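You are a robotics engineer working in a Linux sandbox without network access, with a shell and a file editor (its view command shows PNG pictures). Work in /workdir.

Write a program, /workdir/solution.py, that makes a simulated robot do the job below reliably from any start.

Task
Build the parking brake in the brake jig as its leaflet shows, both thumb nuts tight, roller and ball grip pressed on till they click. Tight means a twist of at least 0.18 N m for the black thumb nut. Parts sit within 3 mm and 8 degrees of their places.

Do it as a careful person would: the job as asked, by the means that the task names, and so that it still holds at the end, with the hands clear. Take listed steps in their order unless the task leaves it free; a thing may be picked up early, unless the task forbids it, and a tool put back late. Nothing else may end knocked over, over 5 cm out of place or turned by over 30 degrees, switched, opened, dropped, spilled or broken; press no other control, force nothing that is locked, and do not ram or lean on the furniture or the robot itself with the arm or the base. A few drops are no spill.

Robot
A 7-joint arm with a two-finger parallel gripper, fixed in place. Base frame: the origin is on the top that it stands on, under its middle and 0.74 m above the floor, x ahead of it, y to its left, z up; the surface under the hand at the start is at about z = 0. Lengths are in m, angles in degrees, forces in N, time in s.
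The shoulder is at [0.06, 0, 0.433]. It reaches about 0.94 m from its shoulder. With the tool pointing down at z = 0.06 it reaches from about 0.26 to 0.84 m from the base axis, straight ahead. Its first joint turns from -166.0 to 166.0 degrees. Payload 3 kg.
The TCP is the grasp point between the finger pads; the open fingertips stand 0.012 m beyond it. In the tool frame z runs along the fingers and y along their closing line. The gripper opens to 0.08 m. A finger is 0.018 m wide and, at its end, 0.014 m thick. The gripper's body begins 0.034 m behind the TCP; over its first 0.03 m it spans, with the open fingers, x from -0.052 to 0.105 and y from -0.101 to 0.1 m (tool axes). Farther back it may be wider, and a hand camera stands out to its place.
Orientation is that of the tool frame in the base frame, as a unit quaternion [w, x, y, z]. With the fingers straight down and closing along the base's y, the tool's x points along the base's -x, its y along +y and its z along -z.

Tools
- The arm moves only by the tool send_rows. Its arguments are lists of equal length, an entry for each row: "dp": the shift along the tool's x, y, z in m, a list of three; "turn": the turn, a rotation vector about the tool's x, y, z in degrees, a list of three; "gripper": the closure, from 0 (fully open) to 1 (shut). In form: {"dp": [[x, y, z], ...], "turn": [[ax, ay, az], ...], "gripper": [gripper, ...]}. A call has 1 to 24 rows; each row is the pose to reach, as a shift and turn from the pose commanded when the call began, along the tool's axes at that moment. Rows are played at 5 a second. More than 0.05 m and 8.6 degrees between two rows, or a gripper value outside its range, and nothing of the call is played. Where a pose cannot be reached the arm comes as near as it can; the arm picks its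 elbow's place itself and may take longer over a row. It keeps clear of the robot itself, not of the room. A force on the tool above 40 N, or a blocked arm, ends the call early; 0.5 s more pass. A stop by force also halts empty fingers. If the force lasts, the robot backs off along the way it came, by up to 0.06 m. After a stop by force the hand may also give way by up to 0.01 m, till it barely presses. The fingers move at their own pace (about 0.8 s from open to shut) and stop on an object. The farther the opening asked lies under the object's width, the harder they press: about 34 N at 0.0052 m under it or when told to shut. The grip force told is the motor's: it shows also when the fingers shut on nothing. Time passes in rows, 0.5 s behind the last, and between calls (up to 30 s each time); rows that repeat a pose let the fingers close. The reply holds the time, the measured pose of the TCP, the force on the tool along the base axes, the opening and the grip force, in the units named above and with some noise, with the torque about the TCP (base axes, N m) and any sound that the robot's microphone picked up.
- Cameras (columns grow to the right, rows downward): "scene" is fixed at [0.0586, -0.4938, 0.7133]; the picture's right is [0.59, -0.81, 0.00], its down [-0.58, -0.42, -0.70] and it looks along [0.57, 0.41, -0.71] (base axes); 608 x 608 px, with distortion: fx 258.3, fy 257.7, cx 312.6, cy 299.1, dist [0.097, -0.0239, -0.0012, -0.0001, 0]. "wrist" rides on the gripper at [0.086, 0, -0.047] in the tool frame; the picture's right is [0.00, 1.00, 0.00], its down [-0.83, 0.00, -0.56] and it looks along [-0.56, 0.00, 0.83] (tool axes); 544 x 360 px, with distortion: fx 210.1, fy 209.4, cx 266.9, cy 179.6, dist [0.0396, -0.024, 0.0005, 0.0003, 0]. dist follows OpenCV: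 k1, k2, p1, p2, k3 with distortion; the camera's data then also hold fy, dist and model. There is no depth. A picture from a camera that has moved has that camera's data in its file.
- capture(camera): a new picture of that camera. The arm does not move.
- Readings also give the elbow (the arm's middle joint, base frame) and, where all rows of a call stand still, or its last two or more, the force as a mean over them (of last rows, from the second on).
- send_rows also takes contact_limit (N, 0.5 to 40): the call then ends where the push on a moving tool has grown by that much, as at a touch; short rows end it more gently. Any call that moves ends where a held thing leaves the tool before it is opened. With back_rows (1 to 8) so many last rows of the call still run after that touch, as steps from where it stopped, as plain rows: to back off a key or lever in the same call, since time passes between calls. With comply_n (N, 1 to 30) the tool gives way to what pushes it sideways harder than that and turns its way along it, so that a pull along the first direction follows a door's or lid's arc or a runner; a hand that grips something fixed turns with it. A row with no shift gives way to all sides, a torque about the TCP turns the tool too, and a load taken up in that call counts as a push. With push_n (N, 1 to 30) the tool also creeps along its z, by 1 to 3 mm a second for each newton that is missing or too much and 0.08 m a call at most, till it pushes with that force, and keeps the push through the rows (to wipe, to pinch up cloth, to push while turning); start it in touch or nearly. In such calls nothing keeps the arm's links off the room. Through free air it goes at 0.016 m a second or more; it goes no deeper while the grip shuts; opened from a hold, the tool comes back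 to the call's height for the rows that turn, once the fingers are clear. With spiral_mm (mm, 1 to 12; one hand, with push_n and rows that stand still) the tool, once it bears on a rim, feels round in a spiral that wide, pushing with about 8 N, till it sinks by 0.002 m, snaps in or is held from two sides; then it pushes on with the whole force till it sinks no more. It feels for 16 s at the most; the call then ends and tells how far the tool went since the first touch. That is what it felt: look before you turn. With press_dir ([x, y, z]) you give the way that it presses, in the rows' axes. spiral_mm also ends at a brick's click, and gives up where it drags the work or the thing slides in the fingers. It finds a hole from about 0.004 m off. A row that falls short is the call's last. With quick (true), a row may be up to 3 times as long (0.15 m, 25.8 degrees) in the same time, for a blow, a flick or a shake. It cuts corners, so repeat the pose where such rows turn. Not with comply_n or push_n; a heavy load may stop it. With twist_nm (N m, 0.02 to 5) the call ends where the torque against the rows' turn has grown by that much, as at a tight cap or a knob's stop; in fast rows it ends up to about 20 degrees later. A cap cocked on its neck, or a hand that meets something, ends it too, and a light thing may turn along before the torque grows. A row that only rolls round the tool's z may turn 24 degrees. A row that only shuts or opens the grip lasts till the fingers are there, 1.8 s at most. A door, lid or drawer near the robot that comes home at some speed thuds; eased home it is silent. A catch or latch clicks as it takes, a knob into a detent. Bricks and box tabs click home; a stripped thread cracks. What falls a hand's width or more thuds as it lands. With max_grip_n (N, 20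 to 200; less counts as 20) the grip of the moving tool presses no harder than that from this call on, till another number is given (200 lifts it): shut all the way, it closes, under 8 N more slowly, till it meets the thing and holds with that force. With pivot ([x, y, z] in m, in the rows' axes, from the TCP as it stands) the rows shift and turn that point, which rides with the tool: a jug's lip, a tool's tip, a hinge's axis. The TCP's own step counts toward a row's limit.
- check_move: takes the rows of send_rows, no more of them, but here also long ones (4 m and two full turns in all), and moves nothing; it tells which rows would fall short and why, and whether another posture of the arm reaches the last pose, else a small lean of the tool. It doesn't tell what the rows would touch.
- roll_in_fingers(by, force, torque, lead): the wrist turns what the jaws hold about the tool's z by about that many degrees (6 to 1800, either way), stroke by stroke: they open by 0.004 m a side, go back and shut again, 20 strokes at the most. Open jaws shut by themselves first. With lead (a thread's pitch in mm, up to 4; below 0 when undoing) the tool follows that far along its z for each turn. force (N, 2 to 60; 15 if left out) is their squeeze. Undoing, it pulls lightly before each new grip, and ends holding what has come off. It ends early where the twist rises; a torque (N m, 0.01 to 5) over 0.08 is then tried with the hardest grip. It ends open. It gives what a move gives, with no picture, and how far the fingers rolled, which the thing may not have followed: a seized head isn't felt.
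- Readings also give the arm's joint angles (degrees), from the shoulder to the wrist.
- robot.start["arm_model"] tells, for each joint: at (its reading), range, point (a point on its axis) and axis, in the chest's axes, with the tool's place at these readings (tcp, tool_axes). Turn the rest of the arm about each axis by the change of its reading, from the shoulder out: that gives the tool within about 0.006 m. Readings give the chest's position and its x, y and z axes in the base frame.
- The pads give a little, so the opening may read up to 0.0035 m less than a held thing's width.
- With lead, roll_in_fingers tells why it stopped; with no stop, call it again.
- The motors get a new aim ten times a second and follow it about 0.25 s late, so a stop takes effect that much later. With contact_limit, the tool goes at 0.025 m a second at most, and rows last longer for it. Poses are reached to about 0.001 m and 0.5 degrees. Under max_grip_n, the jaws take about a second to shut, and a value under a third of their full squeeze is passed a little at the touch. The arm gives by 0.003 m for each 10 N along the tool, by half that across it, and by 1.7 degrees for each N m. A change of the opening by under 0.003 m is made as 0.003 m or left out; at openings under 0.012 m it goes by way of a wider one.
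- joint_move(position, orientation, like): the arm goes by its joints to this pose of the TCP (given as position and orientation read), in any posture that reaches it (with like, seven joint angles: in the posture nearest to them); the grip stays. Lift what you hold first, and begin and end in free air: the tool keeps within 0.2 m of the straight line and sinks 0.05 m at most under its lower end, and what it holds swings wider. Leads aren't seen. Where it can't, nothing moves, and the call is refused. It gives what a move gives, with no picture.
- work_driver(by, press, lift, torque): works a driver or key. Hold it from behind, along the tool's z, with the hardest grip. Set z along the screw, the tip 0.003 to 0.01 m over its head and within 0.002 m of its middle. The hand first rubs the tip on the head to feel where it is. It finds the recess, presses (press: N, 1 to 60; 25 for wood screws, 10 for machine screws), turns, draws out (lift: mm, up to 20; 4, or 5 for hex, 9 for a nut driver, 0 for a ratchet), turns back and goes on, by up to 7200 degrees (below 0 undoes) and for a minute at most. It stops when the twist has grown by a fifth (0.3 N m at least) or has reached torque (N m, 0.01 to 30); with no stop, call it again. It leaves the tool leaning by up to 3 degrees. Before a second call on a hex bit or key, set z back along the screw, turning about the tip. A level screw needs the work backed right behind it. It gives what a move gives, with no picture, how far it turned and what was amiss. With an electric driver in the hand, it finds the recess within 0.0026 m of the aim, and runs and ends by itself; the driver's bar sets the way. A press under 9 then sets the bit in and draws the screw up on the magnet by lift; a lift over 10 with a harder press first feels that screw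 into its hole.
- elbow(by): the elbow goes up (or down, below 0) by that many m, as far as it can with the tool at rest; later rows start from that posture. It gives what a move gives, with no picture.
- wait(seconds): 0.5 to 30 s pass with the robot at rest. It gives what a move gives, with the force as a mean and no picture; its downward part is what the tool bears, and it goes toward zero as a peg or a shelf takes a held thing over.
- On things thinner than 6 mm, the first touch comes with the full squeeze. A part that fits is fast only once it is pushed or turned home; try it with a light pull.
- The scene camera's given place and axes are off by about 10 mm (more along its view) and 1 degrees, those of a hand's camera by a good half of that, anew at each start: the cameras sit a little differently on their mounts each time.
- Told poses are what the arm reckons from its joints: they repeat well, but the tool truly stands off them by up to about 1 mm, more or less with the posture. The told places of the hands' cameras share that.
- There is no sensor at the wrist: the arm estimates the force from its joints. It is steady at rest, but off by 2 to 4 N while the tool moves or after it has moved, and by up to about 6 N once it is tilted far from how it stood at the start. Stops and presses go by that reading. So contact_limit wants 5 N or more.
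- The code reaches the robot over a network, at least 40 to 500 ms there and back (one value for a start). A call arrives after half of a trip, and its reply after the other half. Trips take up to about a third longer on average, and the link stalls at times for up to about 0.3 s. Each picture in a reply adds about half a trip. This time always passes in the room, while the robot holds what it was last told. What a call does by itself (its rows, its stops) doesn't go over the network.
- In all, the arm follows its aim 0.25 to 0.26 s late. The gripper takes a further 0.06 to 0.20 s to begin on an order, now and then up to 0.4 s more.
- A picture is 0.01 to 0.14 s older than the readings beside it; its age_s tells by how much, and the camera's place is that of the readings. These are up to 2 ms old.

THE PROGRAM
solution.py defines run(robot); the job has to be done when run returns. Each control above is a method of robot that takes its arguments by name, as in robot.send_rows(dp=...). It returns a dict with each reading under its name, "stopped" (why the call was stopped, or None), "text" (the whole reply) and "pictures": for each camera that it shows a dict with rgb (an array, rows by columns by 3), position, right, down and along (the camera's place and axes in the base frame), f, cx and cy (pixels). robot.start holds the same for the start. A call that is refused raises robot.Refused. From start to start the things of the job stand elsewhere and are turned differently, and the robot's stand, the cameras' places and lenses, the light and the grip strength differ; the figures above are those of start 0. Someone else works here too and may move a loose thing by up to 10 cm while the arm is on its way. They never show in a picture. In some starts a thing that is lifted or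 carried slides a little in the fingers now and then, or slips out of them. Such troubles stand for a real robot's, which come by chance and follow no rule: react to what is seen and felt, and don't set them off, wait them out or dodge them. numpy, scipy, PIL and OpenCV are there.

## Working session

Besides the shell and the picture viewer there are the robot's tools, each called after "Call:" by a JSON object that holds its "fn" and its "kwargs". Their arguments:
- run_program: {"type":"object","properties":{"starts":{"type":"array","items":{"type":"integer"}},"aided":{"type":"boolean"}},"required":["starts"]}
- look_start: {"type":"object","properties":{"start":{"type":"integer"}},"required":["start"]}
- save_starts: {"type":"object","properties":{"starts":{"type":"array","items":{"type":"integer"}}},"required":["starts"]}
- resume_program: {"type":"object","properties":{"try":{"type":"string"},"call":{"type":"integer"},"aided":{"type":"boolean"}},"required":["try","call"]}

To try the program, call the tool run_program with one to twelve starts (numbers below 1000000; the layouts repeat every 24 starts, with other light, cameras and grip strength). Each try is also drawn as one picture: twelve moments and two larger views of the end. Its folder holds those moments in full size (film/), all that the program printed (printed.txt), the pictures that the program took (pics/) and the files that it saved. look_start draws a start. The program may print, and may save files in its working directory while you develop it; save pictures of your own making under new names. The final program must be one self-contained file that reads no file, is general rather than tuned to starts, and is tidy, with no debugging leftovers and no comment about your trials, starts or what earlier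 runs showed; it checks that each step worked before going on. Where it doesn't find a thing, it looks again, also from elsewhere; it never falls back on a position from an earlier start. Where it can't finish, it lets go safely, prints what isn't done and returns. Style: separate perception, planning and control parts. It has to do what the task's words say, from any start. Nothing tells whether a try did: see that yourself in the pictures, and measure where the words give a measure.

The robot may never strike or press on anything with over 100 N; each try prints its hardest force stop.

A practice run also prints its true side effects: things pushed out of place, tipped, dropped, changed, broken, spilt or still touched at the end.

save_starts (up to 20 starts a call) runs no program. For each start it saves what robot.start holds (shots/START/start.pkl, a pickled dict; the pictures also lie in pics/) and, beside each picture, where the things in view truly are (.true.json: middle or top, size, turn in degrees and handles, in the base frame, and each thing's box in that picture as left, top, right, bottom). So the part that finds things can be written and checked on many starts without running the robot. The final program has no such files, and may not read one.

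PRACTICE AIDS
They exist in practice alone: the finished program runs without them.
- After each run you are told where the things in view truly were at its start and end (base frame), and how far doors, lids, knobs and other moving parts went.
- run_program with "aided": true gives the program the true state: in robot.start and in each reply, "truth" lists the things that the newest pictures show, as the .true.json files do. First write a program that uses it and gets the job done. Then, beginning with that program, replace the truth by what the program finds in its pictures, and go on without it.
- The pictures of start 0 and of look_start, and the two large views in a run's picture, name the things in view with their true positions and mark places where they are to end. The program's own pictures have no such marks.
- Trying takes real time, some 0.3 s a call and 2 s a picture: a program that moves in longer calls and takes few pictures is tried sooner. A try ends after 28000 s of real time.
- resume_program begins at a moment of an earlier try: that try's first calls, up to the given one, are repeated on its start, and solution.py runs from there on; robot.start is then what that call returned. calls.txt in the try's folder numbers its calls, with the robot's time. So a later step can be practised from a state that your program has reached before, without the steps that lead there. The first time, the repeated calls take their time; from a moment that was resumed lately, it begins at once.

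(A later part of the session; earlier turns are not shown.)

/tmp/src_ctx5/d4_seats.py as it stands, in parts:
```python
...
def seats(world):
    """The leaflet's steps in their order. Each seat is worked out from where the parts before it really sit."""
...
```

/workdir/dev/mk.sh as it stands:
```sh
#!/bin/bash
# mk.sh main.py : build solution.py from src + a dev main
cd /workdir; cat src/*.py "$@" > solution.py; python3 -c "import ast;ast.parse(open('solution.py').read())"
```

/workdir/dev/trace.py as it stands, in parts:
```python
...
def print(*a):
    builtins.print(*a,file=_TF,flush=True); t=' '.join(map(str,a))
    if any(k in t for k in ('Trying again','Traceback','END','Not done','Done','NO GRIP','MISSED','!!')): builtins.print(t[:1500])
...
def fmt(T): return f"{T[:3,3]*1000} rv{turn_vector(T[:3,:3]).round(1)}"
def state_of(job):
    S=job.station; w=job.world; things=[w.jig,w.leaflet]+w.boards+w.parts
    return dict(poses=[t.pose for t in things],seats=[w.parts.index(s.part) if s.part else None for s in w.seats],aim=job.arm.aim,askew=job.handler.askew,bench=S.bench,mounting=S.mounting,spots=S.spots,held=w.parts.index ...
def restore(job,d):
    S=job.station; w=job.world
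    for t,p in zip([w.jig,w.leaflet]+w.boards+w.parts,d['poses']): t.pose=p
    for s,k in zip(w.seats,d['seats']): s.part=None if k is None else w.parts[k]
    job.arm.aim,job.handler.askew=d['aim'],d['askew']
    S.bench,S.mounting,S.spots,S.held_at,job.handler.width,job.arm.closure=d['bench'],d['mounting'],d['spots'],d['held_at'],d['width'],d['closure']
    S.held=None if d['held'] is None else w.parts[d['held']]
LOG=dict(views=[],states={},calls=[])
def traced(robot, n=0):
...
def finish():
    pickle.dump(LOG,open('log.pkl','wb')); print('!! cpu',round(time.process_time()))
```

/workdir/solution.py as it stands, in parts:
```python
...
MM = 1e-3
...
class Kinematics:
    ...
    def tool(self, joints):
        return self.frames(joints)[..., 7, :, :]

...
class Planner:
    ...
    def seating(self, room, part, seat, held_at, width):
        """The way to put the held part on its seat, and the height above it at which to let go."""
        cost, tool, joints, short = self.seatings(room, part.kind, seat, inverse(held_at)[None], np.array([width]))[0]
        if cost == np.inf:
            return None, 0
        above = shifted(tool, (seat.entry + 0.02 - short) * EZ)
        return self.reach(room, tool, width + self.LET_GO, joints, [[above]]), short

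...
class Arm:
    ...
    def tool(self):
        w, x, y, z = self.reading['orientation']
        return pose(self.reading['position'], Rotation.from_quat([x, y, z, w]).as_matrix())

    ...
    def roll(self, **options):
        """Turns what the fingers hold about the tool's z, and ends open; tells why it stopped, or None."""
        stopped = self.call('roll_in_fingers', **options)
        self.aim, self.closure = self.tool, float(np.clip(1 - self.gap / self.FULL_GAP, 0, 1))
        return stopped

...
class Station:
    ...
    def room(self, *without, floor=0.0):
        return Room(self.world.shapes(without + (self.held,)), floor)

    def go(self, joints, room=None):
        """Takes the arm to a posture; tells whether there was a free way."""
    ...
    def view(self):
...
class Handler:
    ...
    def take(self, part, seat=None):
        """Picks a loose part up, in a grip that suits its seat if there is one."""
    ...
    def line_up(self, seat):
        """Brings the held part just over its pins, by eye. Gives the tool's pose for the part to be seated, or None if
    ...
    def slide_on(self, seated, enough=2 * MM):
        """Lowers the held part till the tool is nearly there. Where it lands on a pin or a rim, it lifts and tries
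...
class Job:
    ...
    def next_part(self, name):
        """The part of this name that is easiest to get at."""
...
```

```bash
cd /workdir; cat runs/016_start12/trace.txt | cut -c1-210; cat dev/o1.txt
```

```text
#0 t0 cpu4 take_stock 
    saw link score 0.58/0.51 [238. -91.  22.] err[ 0.54  0.35 -0.82] tilt 0/0
    saw cover score 0.73/0.60 [242. -22.  20.] err[ 0.86 -0.59 -1.54] tilt 0/0
    saw collar score 0.62/0.55 [142. -28.  24.] err[ 0.26 -0.5  -0.65] tilt 0/0
    saw collar score 0.53/0.45 [138. -83.  24.] err[ 0.83 -0.47 -0.7 ] tilt 0/0
    saw lever score 0.44/0.34 [-370.   27.   21.] err[ 1.11  0.66 -0.19] tilt 13/14
    saw ball grip score 0.72/0.67 [161. 192.  15.] err[ 0.73 -0.09 -0.55] tilt 80/82
    saw bush score 0.41/0.41 [-101.  158.    7.] err[ 1.44 -0.47 -0.37] tilt 11/0
    saw bush score 0.45/0.45 [-110.   40.    7.] err[ 1.46  0.16 -0.43] tilt 9/0
    saw mount score 0.63/0.22 [-178.  158.   25.] err[ 0.1   0.46 -0.2 ] tilt 0/0
    saw roller score 0.76/0.67 [ -10. -163.   11.] err[ 1.05  0.33 -0.79] tilt 90/89
    saw thumb nut score 0.82/0.68 [348. -64.   8.] err[ 0.94  0.15 -0.83] tilt 0/0
    saw thumb nut score 0.78/0.66 [-73. 116.   7.] err[ 0.71  0.54 -0.93] tilt 0/0
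    saw shoe arm score 0.62/0.34 [ 20. -55.  37.] err[0.45 0.55 0.  ] tilt 0/0
#140 t303 cpu105 build_in mount
  #140 t303 cpu105 take shoe arm
    saw shoe arm score 0.62/0.33 [ 20. -55.  37.] err[ 0.25  0.71 -0.7 ] tilt 0/0
    grip lean 0 ways 1 w 9.8 cost 8.2 q[ 32.  26.   1. 143.  -2.  11. -55.]
    sight [-0.09  0.29  0.  ] err[ 0.16  1.   -0.7 ] tilt 0/0
    #161 in hand share 0.45 moved [ 0.03 -0.13 -0.3 ] rv[-0.1  0.1 -0. ] gap 9.5
  #161 t347 cpu109 put_aside 
    #164 in hand share 0.48 moved [ 0.05  0.08 -0.01] rv[0.1 0.1 0. ] gap 9.5
    #166 send_rows {'contact_limit': 7} p[478.1  16.   35.5] F[ 0.5 -0.1  0.1] M[-0.04  0.05  0.1 ] gap9.5 turn: [200.0, -240.0] / stopped in row 10: touch's line, as far along as the tool got
  #168 t361 cpu109 build_in mount
  #168 t361 cpu109 take mount mount
    saw mount score 0.65/0.26 [-177.  158.   25.] err[ 0.42  0.61 -0.36] tilt 0/0
    grip lean 0 ways 1 w 35.7 cost 1.0 q[ 42.  37.  16. 127. -30.  20.  80.]
    sight [-0.04 -0.33  0.24] err[ 0.38  0.28 -0.12] tilt 0/0
    #190 in hand share 0.51 moved [-0.05 -0.26 -0.33] rv[-0.4 -0.  -0. ] gap 35.7
  #190 t402 cpu112 put_on mount
    #194 in hand share 0.31 moved [-0.05  0.1   0.08] rv[ 0.1  0.  -0. ] gap 35.7
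      view off [-0.16  0.23  0.34] rv[0.18 0.1  0.03] 
    #197 in hand share 0.28 moved [-0.06 -0.01 -0.06] rv[-0.1 -0.  -0. ] gap 35.7
      view off [-0.39  0.2   0.26] rv[-0.04  0.12  0.03] 
    #199 send_rows {'contact_limit': 7} p[452.6 322.3  42.9] F[ 1.2  1.1 -0.1] M[-0.07  0.12  0.2 ] gap35.7 turn: [120.0, -290.0] / stopped in row 10: touch's line, as far along as the tool got
    slide_on True off [ 0.19 -0.15  0.31] F[ 1.2  1.1 -0.1]
      view off [-0.06  0.17  0.05] rv[ 0.14 -0.07 -0.01] 
      check worth 0.39 [-0.08  0.82 -0.08] rv[-0.3  0.  -0.2]
    built mount [-0.05  0.68 -0.  ] rv[ 0.  -0.  -0.2] err[ 0.81  0.49 -0.42] tilt 0/0
#210 t429 cpu112 build_in bush
  #210 t429 cpu112 take bush bush
    saw bush score 0.52/0.52 [-102.  159.    6.] err[ 0.61  0.39 -0.98] tilt 0/0
    grip lean 0 ways 1 w 11.8 cost 0.2 q[ 64.  36.   2. 129.  -4.  14. -81.]
    sight [-0.38  0.19 -0.04] err[ 0.23  0.58 -1.02] tilt 0/0
    #231 in hand share 0.32 moved [-0.03 -0.1  -0.54] rv[0. 0. 0.] gap 11.4
  #231 t469 cpu115 put_on bush
    #235 in hand share 0.48 moved [-0.04  0.07 -0.12] rv[0. 0. 0.] gap 11.4
      view off [-0.05  0.04  0.48] rv[-0.    0.1   0.03] mount[0.03 0.77]0.0
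    #238 in hand share 0.44 moved [-0.04 -0.07  0.01] rv[ 0.  0. -0.] gap 11.4
      view off [ 0.02 -0.17  0.34] rv[0.03 0.08 0.03] mount[0.12 0.71]0.1
    #241 send_rows {'contact_limit': 7} p[413.1 290.4  37.5] F[0.9 0.3 0. ] M[-0.04  0.05  0.14] gap11.4 turn: [210.0, -220.0] / stopped in row 8: touch's line, as far along as the tool got
    slide_on True off [ 0.49  0.13 -0.35] F[0.9 0.3 0. ]
      view off [0.02 0.31 0.16] rv[ 0.23  0.07 -0.2 ] mount[0.42 0.38]0.3
      check worth 0.55 [-0.3   0.78  0.66] rv[ 0.6 -1.3  1. ]
    built bush [0. 0. 0.] rv[0. 0. 0.] err[ 0.2   0.38 -0.52] tilt 0/0
#248 t498 cpu116 build_in bush
  #248 t498 cpu116 take bush bush
    saw bush score 0.48/0.46 [-111.   40.    6.] err[ 0.95  0.23 -1.08] tilt 0/0
    grip lean 0 ways 1 w 11.8 cost 1.7 q[  58.   28.   -0.  154.   -3.   -2. -122.]
    sight [-0.57  0.34 -0.01] err[ 0.38  0.58 -1.08] tilt 0/0
Trying again: the grip on the bush missed.
#268 t539 cpu118 recover 
#269 t541 cpu118 build_in bush
  #269 t541 cpu118 take bush bush
    MISSED bush score 0.00/0.00  err[ 12.38 -98.42  -1.08] tilt 0/0
  #279 t559 cpu119 find_again bush
    saw bush score 0.55/0.53 [-123.  139.    6.] err[ 0.48 -0.07 -0.99] tilt 0/0
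    saw bush score 0.53/0.53 [-123.  139.    6.] err[ 0.47  0.11 -1.04] tilt 0/0
    grip lean 0 ways 1 w 11.8 cost 1.2 q[ 55.  37.   1. 128.  -1.  15.  44.]
    sight [-0.05 -0.2  -0.  ] err[ 0.42 -0.09 -1.04] tilt 0/0
    #321 in hand share 0.30 moved [-0.   -0.07 -0.97] rv[-0. -0. -0.] gap 11.4
  #321 t636 cpu126 put_on bush
    #325 in hand share 0.47 moved [-0.04 -0.03  0.28] rv[-0.  0. -0.] gap 11.4
      view off [ 0.26 -0.06  0.56] rv[-0.03 -0.21 -0.01] mount[0.57 0.47]0.2
    #328 in hand share 0.42 moved [-0.03  0.12  0.2 ] rv[-0.  0.  0.] gap 11.4
      view off [ 0.25 -0.18  0.46] rv[-0.12 -0.2   0.01] mount[0.65 0.37]0.1
    #331 send_rows {'contact_limit': 7} p[469.3 290.6  37.4] F[-0.5  1.2 -0.9] M[-0.16 -0.02  0.18] gap11.4 turn: [220.0, -200.0] / stopped in row 8: touch's line, as far along as the tool got
    slide_on True off [ 0.25  0.19 -0.83] F[-0.5  1.2 -0.9]
      view off [-0.3   0.37  0.24] rv[ 0.29 -0.01 -0.01] mount[0.63 0.32]-0.2
      check worth 0.49 [0.06 0.46 1.55] rv[2.2 0.2 2.5]
    built bush [0. 0. 0.] rv[0. 0. 0.] err[ 0.41  0.06 -0.54] tilt 0/0
#338 t665 cpu127 build_in lever
  #338 t665 cpu127 take lever lever
    saw lever score 0.45/0.41 [-370.   28.   21.] err[ 1.21  0.85 -0.43] tilt 12/14
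    grip lean 8 ways 1 w 19.8 cost 12.1 q[ 92.  25.   0. 159.  -3.   4. -34.]
    sight [-0.43 -0.2  -0.08] err[ 0.79  0.64 -0.5 ] tilt 12/14
    #359 in hand share 0.54 SWUNG moved [-0.15 -1.14  0.33] rv[-5.   0.7  0.2] gap 17.5
  #359 t707 cpu142 put_on lever
  #359 t707 cpu142 put_aside 
    #363 in hand share 0.69 moved [ 0.16  0.02 -0.1 ] rv[-0.1  0.1 -0.1] gap 17.5
    #365 send_rows {'contact_limit': 7} p[352.3 -33.2  17.9] F[ 1.4 -0.5  0.5] M[0.   0.01 0.22] gap17.5 turn: [270.0, -170.0] / stopped in row 10: touch's line, as far along as the tool got
#367 t725 cpu143 build_in lever
  #367 t725 cpu143 take lever lever
    saw lever score 0.59/0.54 [ -70. -330.   12.] err[ 0.94 -0.   -0.39] tilt 0/0
    grip lean 0 ways 1 w 18.0 cost 0.7 q[ -5.  29.  -2. 166.  -3. -15. -94.]
    sight [-0.16 -0.14  0.1 ] err[ 0.77 -0.14 -0.29] tilt 0/0
    #386 in hand share 0.68 moved [-0.04 -0.07 -0.07] rv[-0.1 -0.1  0.1] gap 17.4
  #386 t760 cpu144 put_on lever
    #390 in hand share 0.63 moved [-0.09 -0.    0.13] rv[-0.2  0.1  0. ] gap 17.4
      view off [0.01 0.14 0.3 ] rv[-0.19 -0.22  0.02] mount[0.69 0.18]-0.3
    #393 in hand share 0.61 moved [ 0.02  0.04 -0.01] rv[ 0.1  0.  -0.1] gap 17.4
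      view off [-0.43  0.36  0.61] rv[0.13 0.1  0.05] mount[ 0.84 -0.08]-0.1
    slide_on True off [ 0.48  0.31 -0.71] F[0.4 1.7 1.5]
      view off [ 0.1  -0.13  0.5 ] rv[-0.01  0.06  0.01] mount[ 0.79 -0.02]0.1
      check worth 0.62 [ 0.2  -0.18  0.62] rv[ 0.1 -0.2 -0.3]
    built lever [ 0.09 -0.07  0.  ] rv[ 0.  -0.  -0.2] err[ 0.87  0.33 -0.32] tilt 0/0
#407 t798 cpu146 build_in shoe arm
  #407 t798 cpu146 take shoe arm shoe arm
    saw shoe arm score 0.62/0.55 [  90. -250.   23.] err[ 0.99 -0.01 -0.67] tilt 0/0
    grip lean 0 ways 1 w 18.0 cost 0.9 q[  7.  36.   0. 131.  -0.  13. -23.]
    sight [-0.72 -0.46  0.36] err[ 0.27 -0.46 -0.3 ] tilt 0/0
    #428 in hand share 0.51 moved [-0.05  0.   -0.61] rv[ 0.2 -0.6  0. ] gap 17.4
  #428 t839 cpu149 put_on shoe arm
    #431 in hand share 0.44 moved [-0.13 -0.02  0.07] rv[-0.2  0.1  0.1] gap 17.4
      view off [ 0.08 -0.06  0.46] rv[ 0.01 -0.28  0.03] mount[0.89 0.03]-0.1 lever[ 0.21 -0.11]-0.4
    #434 in hand share 0.45 moved [-0.07 -0.1   0.07] rv[-0.1  0.   0.1] gap 17.4
      view off [0.18 0.01 0.48] rv[ 0.01 -0.3   0.02] mount[0.74 0.2 ]-0.5 lever[ 0.42 -0.09]-0.3
    slide_on True off [ 0.47  0.01 -0.22] F[1.1 1.2 2.3]
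      view off [0.2  0.45 0.49] rv[ 0.24 -0.27  0.01] mount[0.81 0.03]-0.1 lever[ 0.3 -0. ]-0.3
      check worth 0.69 [ 0.39  0.41 -0.53] rv[0.2 0.1 0.1]
    built shoe arm [ 0.43  0.35 -0.  ] rv[-0.   0.   0.1] err[ 0.55  0.45 -0.34] tilt 0/0
#449 t874 cpu150 build_in link
  #449 t874 cpu150 take link link
    saw link score 0.75/0.70 [238. -91.  22.] err[ 0.26  0.56 -0.83] tilt 0/0
    grip lean 0 ways 1 w 16.0 cost 1.2 q[  18.   38.    2.  121.   -4.   21. -153.]
    sight [ 0.07 -0.11  0.01] err[ 0.33  0.45 -0.83] tilt 0/0
    #470 in hand share 0.71 moved [ 0.01 -0.22 -0.25] rv[ 0. -0.  0.] gap 15.0
  #470 t918 cpu158 put_on link
    #474 in hand share 0.75 moved [ 0.02  0.04 -0.06] rv[ 0.   0.1 -0. ] gap 15.0
      view off [-0.42  0.38  0.09] rv[ 0.18 -0.03  0.08] mount[0.8  0.06]-0.1 lever[0.28 0.03]-0.2 shoe [0.67 0.34]0.2
    #477 in hand share 0.77 moved [ 0.04 -0.02 -0.02] rv[-0.   0.   0.2] gap 15.0
      view off [-0.29  0.01  0.11] rv[ 0.14 -0.02  0.06] mount[0.67 0.18]-0.2 lever[ 0.44 -0.01]-0.2 shoe [0.78 0.46]0.2
    #479 send_rows {'contact_limit': 7} p[469.2 254.3  48.3] F[ 0.8 -0.5 -0.1] M[0.15 0.03 0.15] gap15.0 turn: [110.0, -320.0] / stopped in row 11: touch's line, as far along as the tool got
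    slide_on True off [ 0.62  0.42 -0.03] F[ 0.8 -0.5 -0.1]
      view off [-0.45 -0.16 -0.36] rv[ 0.03  0.04 -0.05] mount[0.57 0.08]-0.1 lever[0.4  0.32]0.1 shoe [0.62 0.85]-0.1
      check worth 0.69 [-0.2  -0.18  0.39] rv[ 0.6 -0.3 -0.1]
    built link [0.19 0.36 0.  ] rv[-0.   0.  -0.1] err[ 0.41  0.29 -0.93] tilt 0/0
#490 t950 cpu159 build_in collar
  #490 t950 cpu159 take collar collar
    saw collar score 0.54/0.36 [138. -83.  24.] err[ 0.69 -0.4  -0.81] tilt 0/0
    grip lean 0 ways 1 w 17.8 cost 0.2 q[ 18.  40.   0. 117.  -1.  23.  36.]
    sight [-0.14  0.11 -0.01] err[ 0.55 -0.28 -0.82] tilt 0/0
    #510 in hand share 0.58 moved [-0.02 -0.18 -0.2 ] rv[-0.  0. -0.] gap 17.2
  #510 t996 cpu171 put_on collar
    #514 in hand share 0.40 moved [ 0.01 -0.19  0.11] rv[-0.  0. -0.] gap 17.2
      view off [-0.13  0.19  0.35] rv[ 0.22 -0.01  0.  ] mount[0.7  0.09]-0.2 lever[0.48 0.25]0.0 shoe [0.52 0.41]0.3
    #517 in hand share 0.44 moved [-0.01  0.07 -0.07] rv[-0.  0.  0.] gap 17.2
      view off [-0.44  0.09  0.55] rv[ 0.16 -0.   -0.03] mount[ 1.17 -0.11]0.4 lever[0.29 0.24]-0.0 shoe [0.28 0.34]0.2
    #519 send_rows {'contact_limit': 7} p[413.8 290.   48.2] F[ 0.2  0.6 -0.7] M[-0.19 -0.1   0.17] gap17.2 turn: [120.0, -310.0] / stopped in row 22: touch's line, as far along as the tool got
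    slide_on True off [ 0.34 -0.08 -0.54] F[ 0.2  0.6 -0.7]
      view off [-0.01  0.16  0.56] rv[0.12 0.01 0.  ] mount[0.88 0.19]-0.1 lever[0.63 0.29]-0.1 shoe [0.5  0.35]0.1
      check worth 0.85 [-0.12  0.08  0.26] rv[-1.5  0.2  0.1]
    built collar [0. 0. 0.] rv[0. 0. 0.] err[0.66 0.19 0.03] tilt 0/0
#526 t1020 cpu172 build_in collar
  #526 t1020 cpu172 take collar collar
    saw collar score 0.52/0.35 [141. -28.  24.] err[ 0.19 -0.48 -0.72] tilt 0/0
    grip lean 0 ways 1 w 17.8 cost 1.4 q[ 23.  42.   0. 112.  -1.  26.  43.]
    sight [-0.04  0.18 -0.  ] err[ 0.15 -0.3  -0.73] tilt 0/0
    #547 in hand share 0.45 moved [-0.02 -0.26 -0.2 ] rv[ 0. -0. -0.] gap 17.2
  #547 t1072 cpu187 put_on collar
    #551 in hand share 0.48 moved [-0.02 -0.   -0.17] rv[-0.  0.  0.] gap 17.2
      view off [-0.06  0.49  0.23] rv[ 0.16 -0.25 -0.03] mount[0.69 0.14]-0.4 lever[0.57 0.34]0.0 shoe [0.45 0.71]-0.0
    #554 in hand share 0.48 moved [-0.01 -0.07  0.08] rv[-0.  0.  0.] gap 17.2
      view off [-0.18  0.63  0.44] rv[ 0.06 -0.21  0.07] mount[0.57 0.11]-0.6 lever[0.48 0.39]0.1 shoe [0.34 0.83]-0.1
    #556 send_rows {'contact_limit': 7} p[468.8 290.   47.3] F[ 0.5 -0.6  0.9] M[ 0.11 -0.05  0.25] gap17.2 turn: [360.0, -30.0] / stopped in row 22: touch's line, as far along as the tool got
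    slide_on True off [-0.15  0.41 -0.31] F[ 0.5 -0.6  0.9]
      view off [-0.6   0.42  0.6 ] rv[0.15 0.12 0.13] mount[0.71 0.03]-0.5 lever[0.36 0.42]0.1 shoe [0.38 0.63]-0.0
      check worth 0.48 [-2.02  1.63 -0.92] rv[ 4.7  8.1 -0.8]
Trying again: the collar does not sit on its seat.
#564 t1105 cpu188 recover 
#564 t1105 cpu188 build_in collar
  #564 t1105 cpu188 take collar collar
    saw collar score 0.60/0.25 [49.  5. 41.] err[ 0.68  0.4  -0.01] tilt 0/0
    grip lean 0 ways 1 w 17.8 cost 2.4 q[ 39.  32.   2. 128.  -2.  20. -53.]
    sight [-0.11 -0.13  0.05] err[0.57 0.27 0.04] tilt 0/0
    #584 in hand share 0.62 moved [-0.02 -0.17 -0.4 ] rv[-0. -0. -0.] gap 16.6
  #584 t1156 cpu206 put_on collar
    #587 in hand share 0.69 moved [-0.02  0.03 -0.01] rv[-0.  0. -0.] gap 16.6
      view off [0.27 0.11 0.44] rv[-0.18 -0.27  0.08] mount[0.77 0.2 ]-0.3 lever[0.29 0.31]-0.1 shoe [0.25 0.54]0.0
    #590 in hand share 0.64 moved [-0.01  0.01  0.11] rv[-0. -0. -0.] gap 16.6
      view off [ 0.24 -0.09  0.23] rv[-0.09 -0.17  0.02] mount[0.73 0.4 ]-0.0 lever[0.24 0.25]-0.2 shoe [0.44 0.5 ]0.0
    #592 send_rows {'contact_limit': 7} p[469.4 290.3  79.3] F[ 0.2 -0.1 -1.8] M[-0.11 -0.14  0.32] gap16.6 turn: [220.0, -190.0] / stopped in row 6: touch's line, as far along as the tool got
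    #594 send_rows {'contact_limit': 12} p[469.  290.4  53.1] F[ 0.7 -1.5 -0.7] M[ 0.09 -0.04  0.06] gap16.6 turn: [230.0, -190.0] / stopped in row 20: touch's line, as far along as the tool got
    slide_on True off [-0.09 -0.17 -0.47] F[ 0.7 -1.5 -0.7]
      view off [-0.07 -0.32 -0.  ] rv[ 0.02  0.04 -0.1 ] mount[0.74 0.41]-0.1 lever[0.15 0.24]-0.2 shoe [0.2  0.41]0.2
      check worth 0.55 [-0.86  1.47 -0.93] rv[ 4.8  3.9 -1.1]
Trying again: the collar does not sit on its seat.
#601 t1182 cpu207 recover 
#601 t1182 cpu207 build_in collar
  #601 t1182 cpu207 take collar collar
    saw collar score 0.37/0.16 [49.  3. 47.] err[ 1.15 -1.86  5.69] tilt 0/0
    grip lean 0 ways 1 w 17.8 cost 1.5 q[ 39.  32.   1. 128.  -2.  20. -50.]
    sight [-0.18  0.64 -0.05] err[ 0.97 -1.22  5.64] tilt 0/0
    #621 in hand share 0.57 moved [-0.04 -0.14  5.36] rv[ 0. -0.  0.] gap 16.6
  #621 t1236 cpu227 put_on collar
    #624 in hand share 0.62 moved [-0.03  0.06 -0.08] rv[-0. -0. -0.] gap 16.6
      view off [ 0.23 -0.3   0.35] rv[-0.05 -0.19 -0.03] mount[0.57 0.56]-0.4 lever[0.33 0.41]-0.0 shoe [0.13 0.63]-0.1
    #627 in hand share 0.62 moved [-0.02 -0.01  0.04] rv[-0. -0.  0.] gap 16.6
      view off [ 0.18 -0.07  0.41] rv[ 0.01 -0.14 -0.06] mount[0.51 0.66]-0.4 lever[0.49 0.44]-0.0 shoe [0.12 0.8 ]-0.3
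    #629 send_rows {'contact_limit': 7} p[469.5 290.2  81.6] F[-0.2 -1.2  0.8] M[ 0.19 -0.18  0.22] gap16.6 turn: [220.0, -200.0] / stopped in row 4: touch's line, as far along as the tool got
    #631 send_rows {'contact_limit': 12} p[468.9 290.   53.7] F[0.4 0.2 0.7] M[ 0.11 -0.19  0.24] gap16.6 turn: [220.0, -200.0] / stopped in row 22: touch's line, as far along as the tool got
    slide_on True off [0.   0.13 0.26] F[0.4 0.2 0.7]
      view off [-0.38  0.42  0.81] rv[0.18 0.15 0.16] mount[0.76 0.64]0.1 lever[0.46 0.37]-0.0 shoe [0.28 0.31]0.2
      check worth 0.54 [ 0.98 -0.29 -0.55] rv[-2.6 -4.1  0.4]
    built collar [0. 0. 0.] rv[0. 0. 0.] err[ 0.55 -0.34  0.01] tilt 0/0
#638 t1261 cpu228 build_in cover
  #638 t1261 cpu228 take cover cover
    saw cover score 0.71/0.57 [242. -22.  21.] err[ 1.17  0.01 -0.36] tilt 0/0
    grip lean 0 ways 1 w 42.0 cost 0.7 q[21. 56.  0. 84. -0. 41. 25.]
    sight [ 0.11  0.28 -0.13] err[ 1.28  0.29 -0.49] tilt 0/0
    #659 in hand share 0.35 moved [-0.04 -0.17 -0.21] rv[-0.1 -0.3 -0.1] gap 40.7
  #659 t1300 cpu230 put_on cover
    #663 in hand share 0.34 moved [0.02 0.01 0.03] rv[-0.1 -0.   0.1] gap 40.7
      view off [-0.03  0.23  0.49] rv[ 0.13 -0.08  0.07] mount[0.71 0.73]-0.1 lever[0.73 0.44]-0.0 shoe [0.19 0.02]0.3
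    #666 in hand share 0.38 moved [ 0.02 -0.   -0.  ] rv[-0.1  0.   0. ] gap 40.7
      view off [-0.3   0.11  0.34] rv[ 0.15 -0.02  0.09] mount[0.77 0.75]-0.0 lever[0.79 0.52]0.0 shoe [ 0.16 -0.16]0.4
    slide_on True off [ 0.31  0.23 -1.74] F[ 0.   1.3 -1.3]
      view off [-0.09  0.1  -0.04] rv[ 0.03 -0.07  0.11] mount[0.7  0.71]0.1 lever[0.65 0.53]-0.0 shoe [0.44 0.47]0.1
      check worth 0.69 [ 0.13  0.18 -0.72] rv[ 0.5 -0.  -0.3]
    built cover [0.26 0.1  0.  ] rv[ 0.  -0.  -0.2] err[ 0.74 -0.27 -0.48] tilt 0/0
END 678
!! cpu 231
24(0): bush(0>P0 t0) roll(30>P60 t0) thum(0>P0 t0) | moun[0>0 c1.0] bush[0>0 c0.3] bush[0>0 c0.5] leve[5>0 c0.4] shoe(0>P0 t0) shoe arm:NOPARK link(30>P20 t10) link[10>10 c2.1] coll[10>10 c2.7] coll[10>10s4 c1.9] cove[24>20s4 c9.3] thum[0>0 c0.3] thum[0>0 c1.0] roll[10>10 c2.0] ball(25>P60 t0) ball[0>0 c0.1] t50
25(1): roll(15>P0 t90) | moun[0>0 c1.0] bush[0>0 c0.2] bush[0>0 c0.5] leve[5>0 c0.3] shoe[11>0 c1.1] link(40w2>P25 t15) link[0>0 c1.8] coll[10>10 c2.5] coll[10>10 c1.6] cove(50>P25 t25) cove[5>20 c2.5] thum[0>0 c0.7] thum[0>0 c0.4] roll(50>P40 t0) roll[10>10 c1.4] ball(17>P25 t65) ball(25>P40 t0) ball[0>0 c0.2] t54
26(2): leve(0>P0 t0) bush(0>P0 t0) bush(0>P0 t0) thum(0>P0 t0) | moun[3>10 c3.1] bush[0>0 c0.4] bush[0>0 c1.2] leve[0>0 c0.5] shoe arm:NOGRIP link[0>0 c1.5] coll[0>0 c0.3] coll[0>0 c1.4] cove[4>0 c0.8] thum[0>0 c0.3] thumb nut:NOGRIP roll(51>P40 t0) roll[0>0 c0.4] ball(30>P60 t0) ball[0>0 c0.2] t76
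27(3): ball(52>P28 t2) bush(0>P0 t0) bush(0>P0 t0) | moun[0>0 c1.0] bush[0>0 c0.2] bush[0>0 c0.2] leve[10>0 c0.5] shoe(52>P28 t2) shoe[0>0 c0.7] link[0>0 c1.4] coll[0>0 c0.3] coll[0>0 c1.2] cove[4>0 c0.7] thum[0>0 c0.2] thum(10>P10 t0) thum[0>0 c0.1] roll(19>P62 t8) roll[0>0 c0.2] ball[0>0 c0.1] t70
28(4): thum(0>P0 t0) shoe(10>P0 t0) | moun[9>0 c0.8] bush[0>0 c0.3] bush[0>0 c0.3] leve[0>0 c3.3] shoe[0>0 c1.1] link(40w2>P25 t15) link[0>0 c1.8] coll[10>10 c2.5] coll[10>10 c1.6] cover:NOGRIP thum[0>0 c2.7] thum[0>0 c0.4] roller:NOGRIP ball(23>P60 t0) ball[0>0 c0.2] t133
29(5): bush(20>P20 t0) shoe(20>P20 t0) | moun[15w2>0 c1.2] bush(0>P0 t0) bush(0>P0 t0) bush(0>P0 t0) bush(0>P0 t0) bush[0>0 c1.9] lever:NOPARK shoe arm:NOPARK link[0>0 c2.6] coll[10>10 c1.5] coll[10>10 c2.9] cove[6>0 c1.8] thum(30>P30 t0) thum[0>0 c1.5] thum(20>P20 t0) thum[0>0 c0.9] roll(48>P40 t0) roll[10>10 c1.7] ball(31>P50 t0) ball[0>0 c0.7] t64
30(6): bush(0>P0 t0) roll(0>P0 t90) | moun[10>10 c2.8] bush[0>0 c0.7] bush[0>0 c0.5] lever:NOGRIP shoe[0>0 c0.6] link[0>0 c1.2] coll[0>0 c0.2] coll[10>10 c2.1] cove[0>0 c0.7] thum(10>P10 t0) thum[0>0 c0.2] thum[0>0 c0.2] roll(50>P40 t0) roll[0>0 c0.3] ball(31>P50 t0) ball[0>0 c0.2] t82
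31(7): roll(49>P40 t0) shoe(0>P0 t0) | moun[0>0 c1.0] bush[10>10 c1.2] bush[0>0 c0.3] leve[0>0 c0.3] shoe[0>0 c1.4] link(10>P10 t0) link[0>0 c1.6] coll(30>P28 t2) coll[0>0 c0.4] coll[10>10 c1.9] cove[4>0 c3.0] thum(19>P28 t52) thum[52>0 c3.6] thum[0>0 c0.3] roll[0>0 c1.1] ball(10>P0 t70) ball(40>P28 t2) ball[0>0 c0.2] t50
32(8): roll(29>P60 t0) thum(10>P10 t0) shoe(8>P10 t0) | moun[0>0 c0.9] bush(30>P30 t0) bush[0>0 c0.2] bush[0>0 c0.9] leve[0>0 c0.8] shoe[0>0 c0.8] link[0>0 c1.3] coll[0>0 c0.3] coll[0>0 c0.7] cove[9>0 c0.8] thum[0>0 c0.2] thum[0>0 c0.2] roll[0>0 c0.2] ball(4>P25 t95) ball(5>P25 t75) ball(20>P60 t0) ball[0>0 c0.1] t61
33(9): bush(0>P0 t0) thum(0>P0 t0) shoe(0>P0 t0) | moun[0>0 c1.0] bush[0>0 c0.3] bush[0>0 c0.8] leve[5>0 c0.4] shoe[0>0 c1.1] link(30>P20 t10) link[0>0 c1.6] coll(30>P28 t2) coll[0>0 c0.4] coll[10>10 c4.0] cove(50>P40 t10) cove[0>0 c0.9] thum[0>0 c0.2] thum[0>0 c0.4] roll(15>P0 t90) roll(50>P40 t0) roll[0>0 c1.1] ball(37>P50 t0) ball[0>0 c0.2] t66
34(10): bush(0>P0 t0) thum(0>P0 t0) shoe(17>P20 t0) | moun[10w2>0 c1.5] bush[0>0 c0.3] bush[5>0 c0.6] leve[0>0 c0.5] shoe arm:NOPARK link(40w2>P25 t15) link[10>10 c2.1] coll[20w3>20 c6.0] coll[10>10s2 c2.6] cove[23>20s4 c9.5] thum[0>0 c2.4] thum[0>0 c0.7] roll(49>P40 t0) roll[10>10 c2.0] ball grip:NOGRIP t67
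37(13): ball(18>P25 t85) bush(0>P0 t0) thum(0>P0 t0) | moun[0>0 c3.0] bush[20>20 c4.6] bush[0>0 c0.5] leve[5>0 c0.3] shoe[0>0 c0.7] link[0>0 c1.4] coll[0>0 c0.3] collar:NOPARK cove[5>0 c1.0] thum[0>0 c0.2] thum[0>0 c0.2] roll(0>P0 t90) roll(50>P40 t0) roll[0>0 c0.3] ball(29>P60 t0) ball[0>0 c0.1] t69
38(14): thum(0>P0 t0) | moun[0>0 c0.9] bush[0>0 c0.3] bush:NOGRIP leve[0>0 c0.4] shoe[0>0 c2.9] link[0>0 c1.4] coll[0>0 c0.3] coll[0>0 c1.2] cove[0>0 c0.7] thum[0>0 c0.3] thum[0>0 c0.2] roll(18>P20 t90) roll(50>P40 t0) roll[0>0 c0.3] ball(11>P0 t70) ball(40>P28 t2) ball[0>0 c0.2] t69
39(15): ball(24>P25 t75) bush(0>P0 t0) roll(51>P40 t0) thum(0>P0 t0) | moun[0>0 c0.9] bush[0>0 c0.4] bush[34>0 c1.0] leve[0>0 c0.3] shoe[0>0 c3.1] link:NOGRIP coll(50w2>P25 t25) coll[15>10 c1.7] coll[10>10 c2.9] cover:NOGRIP thum[0>0 c0.1] thum[0>0 c0.3] roll[0>0 c1.2] ball(55>P20 t0) ball[0>0 c0.2] t84
40(16): ball(32>P50 t0) bush(0>P0 t0) | moun[0>0 c1.0] bush[0>0 c0.5] bush(0>P0 t0) bush(0>P0 t0) bush[0>0 c1.0] leve[1>0 c0.6] shoe[6>10 c1.8] link(30>P20 t10) link[10>10 c2.3] coll(30>P28 t2) coll[0>0 c0.7] coll[10>10 c3.4] cove(33>P20 t14) cove[0>0 c1.8] thum[0>0 c1.2] thumb nut:NOPARK roller:NOGRIP ball[0>0 c0.3] t254
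41(17): thum(10>P10 t0) thum(0>P0 t0) shoe(18>P0 t0) | moun[0>0 c0.9] bush[0>0 c0.2] bush[0>0 c0.3] leve[19>10 c2.2] shoe[0>0 c1.0] link(30>P0 t30) link(20>P10 t0) link[0>0 c1.7] coll[10>10 c2.6] coll[10>10 c1.9] cove[24>20s2 c6.8] thum[0>0 c0.2] thum[0>0 c0.4] roll(30>P60 t0) roll[10>10 c1.4] ball(43>P40 t0) ball[0>0 c0.1] t47
42(18): leve(9>P0 t0) bush(0>P0 t0) thum(0>P0 t0) | moun[0>0 c0.9] bush[0>0 c0.2] bush[0>0 c0.3] leve[0>0 c0.5] shoe[5>0 c1.3] link[0>0 c1.4] coll[0>0 c0.3] coll[0>0 c0.9] cove[4>0 c1.4] thum[0>0 c0.3] thum[0>0 c0.2] roll(11>P20 t80) roll(24>P60 t0) roll[0>0 c0.3] ball(31>P50 t0) ball[0>0 c0.2] t72
```

View /workdir/runs/016_start12/film.png

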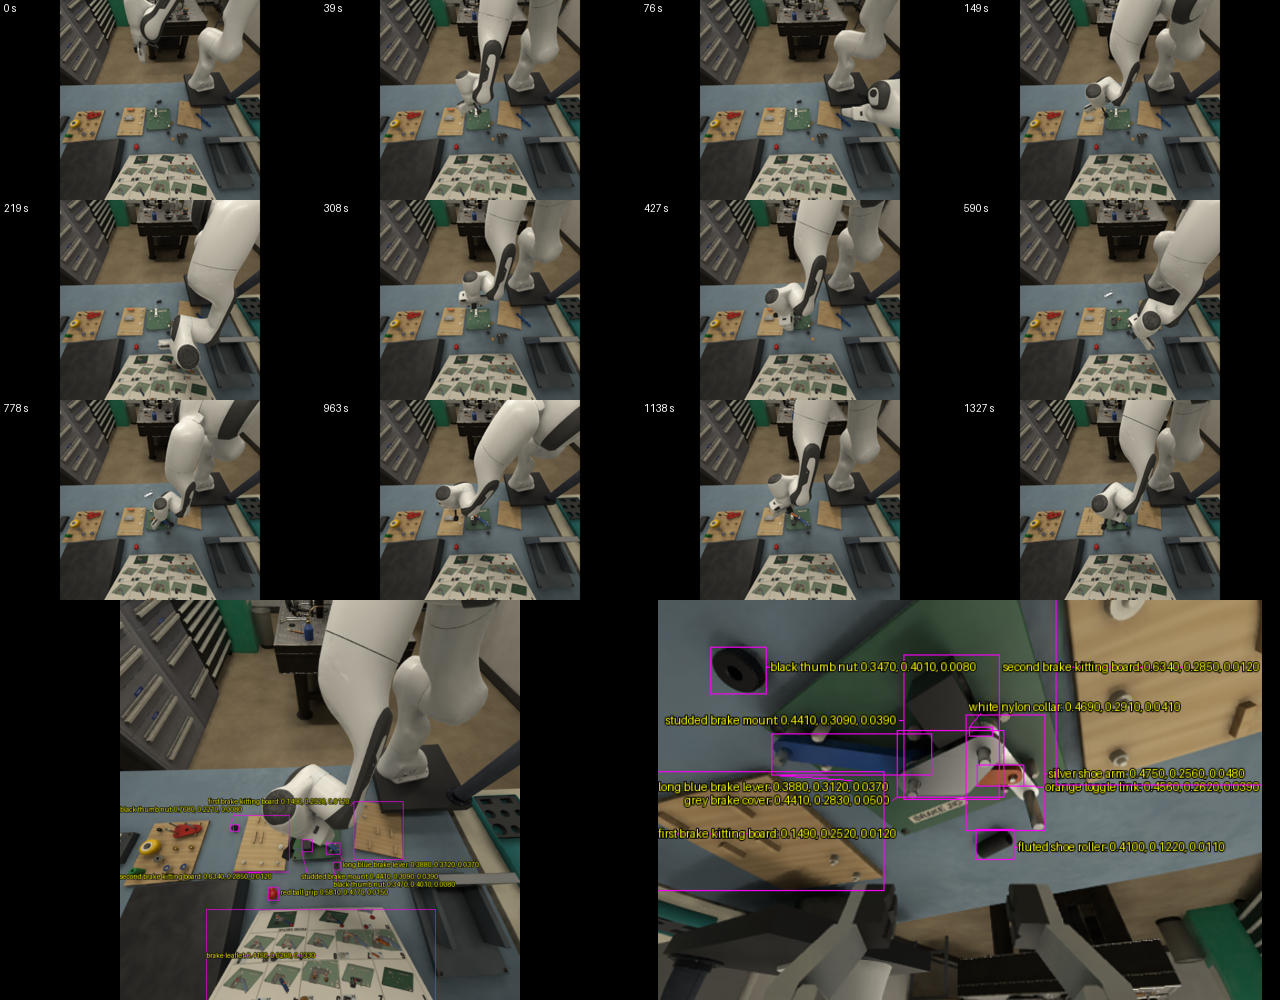

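```bash
cd /workdir
cat > dev/res.py <<'E'
"""res.py TRY CALL main.py : solution.py that goes on from a saved state"""
import sys,pickle,base64,zlib,glob,subprocess
t,n,main=sys.argv[1:4]; G=pickle.load(open(f'/workdir/runs/{t}/log.pkl','rb')); st=G['states'][int(n)]
blob=base64.b64encode(zlib.compress(pickle.dumps(st))).decode()
open('/tmp/state.py','w').write(f'\nSTATE=pickle.loads(zlib.decompress(base64.b64decode("{blob}")))\nCALL={n}\n')
subprocess.run(['/workdir/dev/mk.sh','dev/trace.py','/tmp/state.py',main])
E
cat > dev/e8.py <<'E'
def run(robot):
    job,spy=traced(robot,CALL); restore(job,STATE); S,H,arm=job.station,job.handler,job.arm
    try:
        seat=job.world.seats[9]; part=job.next_part('thumb nut')
        H.take(part,seat)
        reach,short=H.planner.seating(S.room(),part,seat,S.held_at,H.width); S.go(reach.joints)
        seated=H.line_up(seat); spy.loud=True
        print('seated',fmt(seated),'q',arm.joints)
        H.slide_on(seated,11.5*MM)
        LOG['states'][spy.n]=state_of(job); LOG['seated']=seated; print('AT',spy.n)
        S.view()
        for by in (360,1800,1800,1800):
            r=arm.roll(by=by,lead=1.25,torque=0.25); print('ROLL',r,(arm.tool[:3,3]-seated[:3,3])*1000,arm.joints); print(arm.reading['text'])
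            S.view(); print([t for t in spy.truth if 'nut' in t['name'] or 'mount' in t['name']])
            if r: break
        print('END',spy.n)
    except Exception:
        import traceback; print(traceback.format_exc()[-1500:])
    finish()
E
python3 dev/res.py 016_start12 678 dev/e8.py
```

```text
(no output)
```

Call:
{"fn": "resume_program", "kwargs": {"try": "016_start12", "call": 678, "aided": true}}

```text
start 12: the program ran to its end; ended at 1585 s after 44 calls; force stops 0; side effects: none; picture: runs/017_start12/film.png
truly, at the start (base frame, m): studded brake mount middle [0.243, 0.443, 0.025], turned 3.0 degrees; flanged bronze bush middle [0.309, 0.325, 0.007], turned -176.0 degrees; white nylon collar middle [0.558, 0.202, 0.024], turned -4.0 degrees; flanged bronze bush middle [0.318, 0.444, 0.007], turned 19.0 degrees; white nylon collar middle [0.562, 0.257, 0.024], turned -4.0 degrees; long blue brake lever middle [0.05, 0.312, 0.021], turned -51.0 degrees; silver shoe arm middle [0.44, 0.229, 0.037], turned -90.0 degrees; orange toggle link middle [0.658, 0.193, 0.022], turned -4.0 degrees; grey brake cover middle [0.662, 0.263, 0.021], turned -4.0 degrees; black thumb nut middle [0.768, 0.221, 0.008], turned 71.0 degrees; black thumb nut middle [0.347, 0.401, 0.008], turned 70.0 degrees; red ball grip middle [0.581, 0.477, 0.015], turned -157.0 degrees; fluted shoe roller middle [0.41, 0.122, 0.011], turned 17.0 degrees
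truly, at the end (base frame, m): studded brake mount middle [0.44, 0.309, 0.039], turned 0.0 degrees; white nylon collar middle [0.412, 0.291, 0.041], turned 4.0 degrees; long blue brake lever middle [0.386, 0.312, 0.037], turned 140.0 degrees; silver shoe arm middle [0.474, 0.256, 0.048], turned -81.0 degrees; orange toggle link middle [0.454, 0.262, 0.039], turned 151.0 degrees; grey brake cover middle [0.44, 0.282, 0.049], turned -1.0 degrees; black thumb nut middle [0.768, 0.221, 0.008], turned 71.0 degrees; black thumb nut middle [0.412, 0.291, 0.06], turned 18.0 degrees; red ball grip middle [0.581, 0.477, 0.015], turned -157.0 degrees; fluted shoe roller middle [0.41, 0.122, 0.011], turned 17.0 degrees; second brake kitting board middle [0.634, 0.285, 0.012], turned -4.0 degrees; first brake kitting board middle [0.149, 0.252, 0.012], turned -15.0 degrees; brake leaflet middle [0.415, 0.626, 0.133], turned -2.0 degrees
END 722
!! cpu 13
```

```bash
cd /workdir; cat runs/017_start12/trace.txt | grep -v -e '^chest' -e '^elbow' -e '^orientation' | cut -c1-520; ls runs/017_start12/pics | tail -5
```

```text
#678 t1327 cpu6 take thumb nut thumb nut
    saw thumb nut score 0.74/0.61 [-73. 116.   8.] err[ 0.6   0.38 -0.59] tilt 0/0
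    grip lean 0 ways 1 w 25.6 cost 0.2 q[ 59.  37.   1. 128.  -2.  15. -56.]
    sight [ 0.4  -0.09 -0.06] err[ 1.    0.29 -0.64] tilt 0/0
    #699 in hand share 0.50 moved [-0.02 -0.03 -0.58] rv[ 0. -0. -0.] gap 25.4
    #703 in hand share 0.56 moved [-0.03 -0.04  0.05] rv[ 0. -0. -0.] gap 25.4
      view off [ 0.1  -0.04  0.24] rv[ 0.05 -0.05  0.04] mount[0.81 0.93]0.3 lever[0.52 0.49]-0.1 shoe [0.6  0.74]-0.2
    #706 in hand share 0.40 moved [-0.01  0.04  0.04] rv[ 0. -0. -0.] gap 25.4
      view off [ 0.08 -0.14  0.08] rv[ 0.12 -0.04  0.05] mount[1.06 0.77]0.8 lever[0.18 0.56]-0.1 shoe [0.89 0.48]0.2
seated [413.31 290.32  66.22] rv[-124.8  129.6    0.1] q [ 37.8  31.9   0.9 140.6  -4.3   7.4 -45.1]
    #707 send_rows {} p[412.7 290.4  80.7] F[ 1.5  0.5 -0.2] M[-0.17  0.16  0.24] gap25.4 turn: [220.0, -210.0]
    #708 send_rows {'contact_limit': 7} p[413.  290.5  73.4] F[ 1.1 -1.6  1.1] M[0.41 0.17 0.37] gap25.4 turn: [220.0, -210.0] / stopped in row 7: touch's line, as far along as the tool got
    slide_on True off [-0.31  0.18  7.18] F[ 1.1 -1.6  1.1]
AT 708
    #709 wait {'seconds': 0.5} p[413.  290.5  73.4] F[ 1.3 -1.6  1.3] M[0.41 0.17 0.36] gap25.4 mean force: [1.18, -1.58, 1.29]
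    #711 roll_in_fingers {'by': 360, 'lead': 1.25, 'torque': 0.25} p[412.1 290.3  72.4] F[ 0.4 -0.5 -0.6] M[ 0.04 -0.26  0.24] gap40.6 mean force: [0.7, -0.55, -0.45] / fingers rolled: 360.0 / strokes: 3
ROLL None [-1.21 -0.02  6.18] [ 65.5  36.4 -17.3 136.1  50.9  13.3  93.7]
time: 1406.5
position: [0.4121, 0.2903, 0.0724]
force: [0.4, -0.5, -0.6]
mean force: [0.7, -0.55, -0.45]
moment: [0.04, -0.26, 0.24]
finger_gap: 0.0406
gripper_force: 0.1
joint angles: [65.5, 36.4, -17.3, 136.1, 50.9, 13.3, 93.7]
fingers rolled: 360.0
strokes: 3
    #712 wait {'seconds': 0.5} p[412.1 290.3  72.4] F[ 0.4 -0.7 -0.6] M[ 0.05 -0.26  0.25] gap40.6 mean force: [0.43, -0.56, -0.58]
[{'name': 'studded brake mount', 'centre': [0.44, 0.308, 0.039], 'size': [0.083, 0.064, 0.05], 'yaw': 0.0, 'tilt': 0, 'foot_top_z': [0.014, 0.064]}, {'name': 'black thumb nut', 'centre': [0.768, 0.221, 0.008], 'size': [0.025, 0.025, 0.016], 'yaw': 71.0, 'tilt': 0, 'foot_top_z': [0.0, 0.016]}, {'name': 'black thumb nut', 'centre': [0.412, 0.29, 0.067], 'size': [0.025, 0.025, 0.016], 'yaw': 41.0, 'tilt': 0, 'foot_top_z': [0.059, 0.075]}]
    #714 roll_in_fingers {'by': 1800, 'lead': 1.25, 'torque': 0.25} p[413.1 290.1  68.3] F[ 0.6  1.8 -1. ] M[-0.24 -0.23  0.18] gap39.6 mean force: [0.53, 1.87, -1.08] / fingers rolled: 920.0 / strokes: 6
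ROLL None [-0.21 -0.22  2.08] [ 66.1  37.4 -17.6 135.5  52.3  13.4 113.5]
time: 1469.3
position: [0.4131, 0.2901, 0.0683]
force: [0.6, 1.8, -1.0]
mean force: [0.53, 1.87, -1.08]
moment: [-0.24, -0.23, 0.18]
finger_gap: 0.0396
gripper_force: 0.1
joint angles: [66.1, 37.4, -17.6, 135.5, 52.3, 13.4, 113.5]
fingers rolled: 920.0
strokes: 6
    #715 wait {'seconds': 0.5} p[413.1 290.1  68.3] F[ 0.6  1.8 -1.1] M[-0.24 -0.22  0.18] gap39.6 mean force: [0.57, 1.8, -1.09]
[{'name': 'studded brake mount', 'centre': [0.441, 0.308, 0.039], 'size': [0.083, 0.064, 0.05], 'yaw': -1.0, 'tilt': 0, 'foot_top_z': [0.014, 0.064]}, {'name': 'black thumb nut', 'centre': [0.768, 0.221, 0.008], 'size': [0.025, 0.025, 0.016], 'yaw': 71.0, 'tilt': 0, 'foot_top_z': [0.0, 0.016]}, {'name': 'black thumb nut', 'centre': [0.413, 0.29, 0.063], 'size': [0.025, 0.025, 0.016], 'yaw': -160.0, 'tilt': 0, 'foot_top_z': [0.055, 0.071]}]
    #717 roll_in_fingers {'by': 1800, 'lead': 1.25, 'torque': 0.25} p[412.6 289.8  65.6] F[ 1.4  0.2 -1. ] M[-0.12 -0.05  0.28] gap39.5 mean force: [1.35, 0.28, -0.87] / fingers rolled: 890.0 / strokes: 6
ROLL None [-0.71 -0.52 -0.62] [ 63.7  37.3 -15.7 135.7  49.1  12.4 106.2]
time: 1531.4
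position: [0.4126, 0.2898, 0.0656]
force: [1.4, 0.2, -1.0]
mean force: [1.35, 0.28, -0.87]
moment: [-0.12, -0.05, 0.28]
finger_gap: 0.0395
gripper_force: 0.0
joint angles: [63.7, 37.3, -15.7, 135.7, 49.1, 12.4, 106.2]
fingers rolled: 890.0
strokes: 6
    #718 wait {'seconds': 0.5} p[412.6 289.8  65.6] F[ 1.5  0.2 -0.9] M[-0.11 -0.04  0.28] gap39.5 mean force: [1.43, 0.18, -0.88]
[{'name': 'studded brake mount', 'centre': [0.441, 0.308, 0.039], 'size': [0.083, 0.064, 0.05], 'yaw': -2.0, 'tilt': 0, 'foot_top_z': [0.014, 0.064]}, {'name': 'black thumb nut', 'centre': [0.768, 0.221, 0.008], 'size': [0.025, 0.025, 0.016], 'yaw': 71.0, 'tilt': 0, 'foot_top_z': [0.0, 0.016]}, {'name': 'black thumb nut', 'centre': [0.413, 0.291, 0.06], 'size': [0.025, 0.025, 0.016], 'yaw': 36.0, 'tilt': 0, 'foot_top_z': [0.052, 0.068]}]
    #720 roll_in_fingers {'by': 1800, 'lead': 1.25, 'torque': 0.25} p[412.3 292.   66.6] F[ 0.3 -0.4 -0.1] M[ 0.08 -0.05  0.29] gap39.8 mean force: [0.42, -0.76, -0.24] / fingers rolled: 447.0 / strokes: 5 / stopped: the twist at the wrist rose to the torque asked for
ROLL the twist at the wrist rose to the torque asked for [-1.01  1.68  0.38] [ 46.   34.7  -3.2 139.1  16.1   6.5  40.2]
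time: 1583.4
position: [0.4123, 0.292, 0.0666]
force: [0.3, -0.4, -0.1]
mean force: [0.42, -0.76, -0.24]
moment: [0.08, -0.05, 0.29]
finger_gap: 0.0398
gripper_force: 0.1
joint angles: [46.0, 34.7, -3.2, 139.1, 16.1, 6.5, 40.2]
fingers rolled: 447.0
strokes: 5
stopped: the twist at the wrist rose to the torque asked for
    #721 wait {'seconds': 0.5} p[412.3 292.   66.6] F[ 0.2 -0.4  0. ] M[ 0.08 -0.05  0.3 ] gap39.8 mean force: [0.29, -0.38, -0.13]
[{'name': 'studded brake mount', 'centre': [0.44, 0.309, 0.039], 'size': [0.083, 0.064, 0.05], 'yaw': 0.0, 'tilt': 0, 'foot_top_z': [0.014, 0.064]}, {'name': 'black thumb nut', 'centre': [0.768, 0.221, 0.008], 'size': [0.025, 0.025, 0.016], 'yaw': 71.0, 'tilt': 0, 'foot_top_z': [0.0, 0.016]}, {'name': 'black thumb nut', 'centre': [0.412, 0.291, 0.06], 'size': [0.025, 0.025, 0.016], 'yaw': 18.0, 'tilt': 0, 'foot_top_z': [0.052, 0.068]}]
END 722
!! cpu 13
777_wrist.png
780_wrist.json
780_wrist.png
784_wrist.json
784_wrist.png
```

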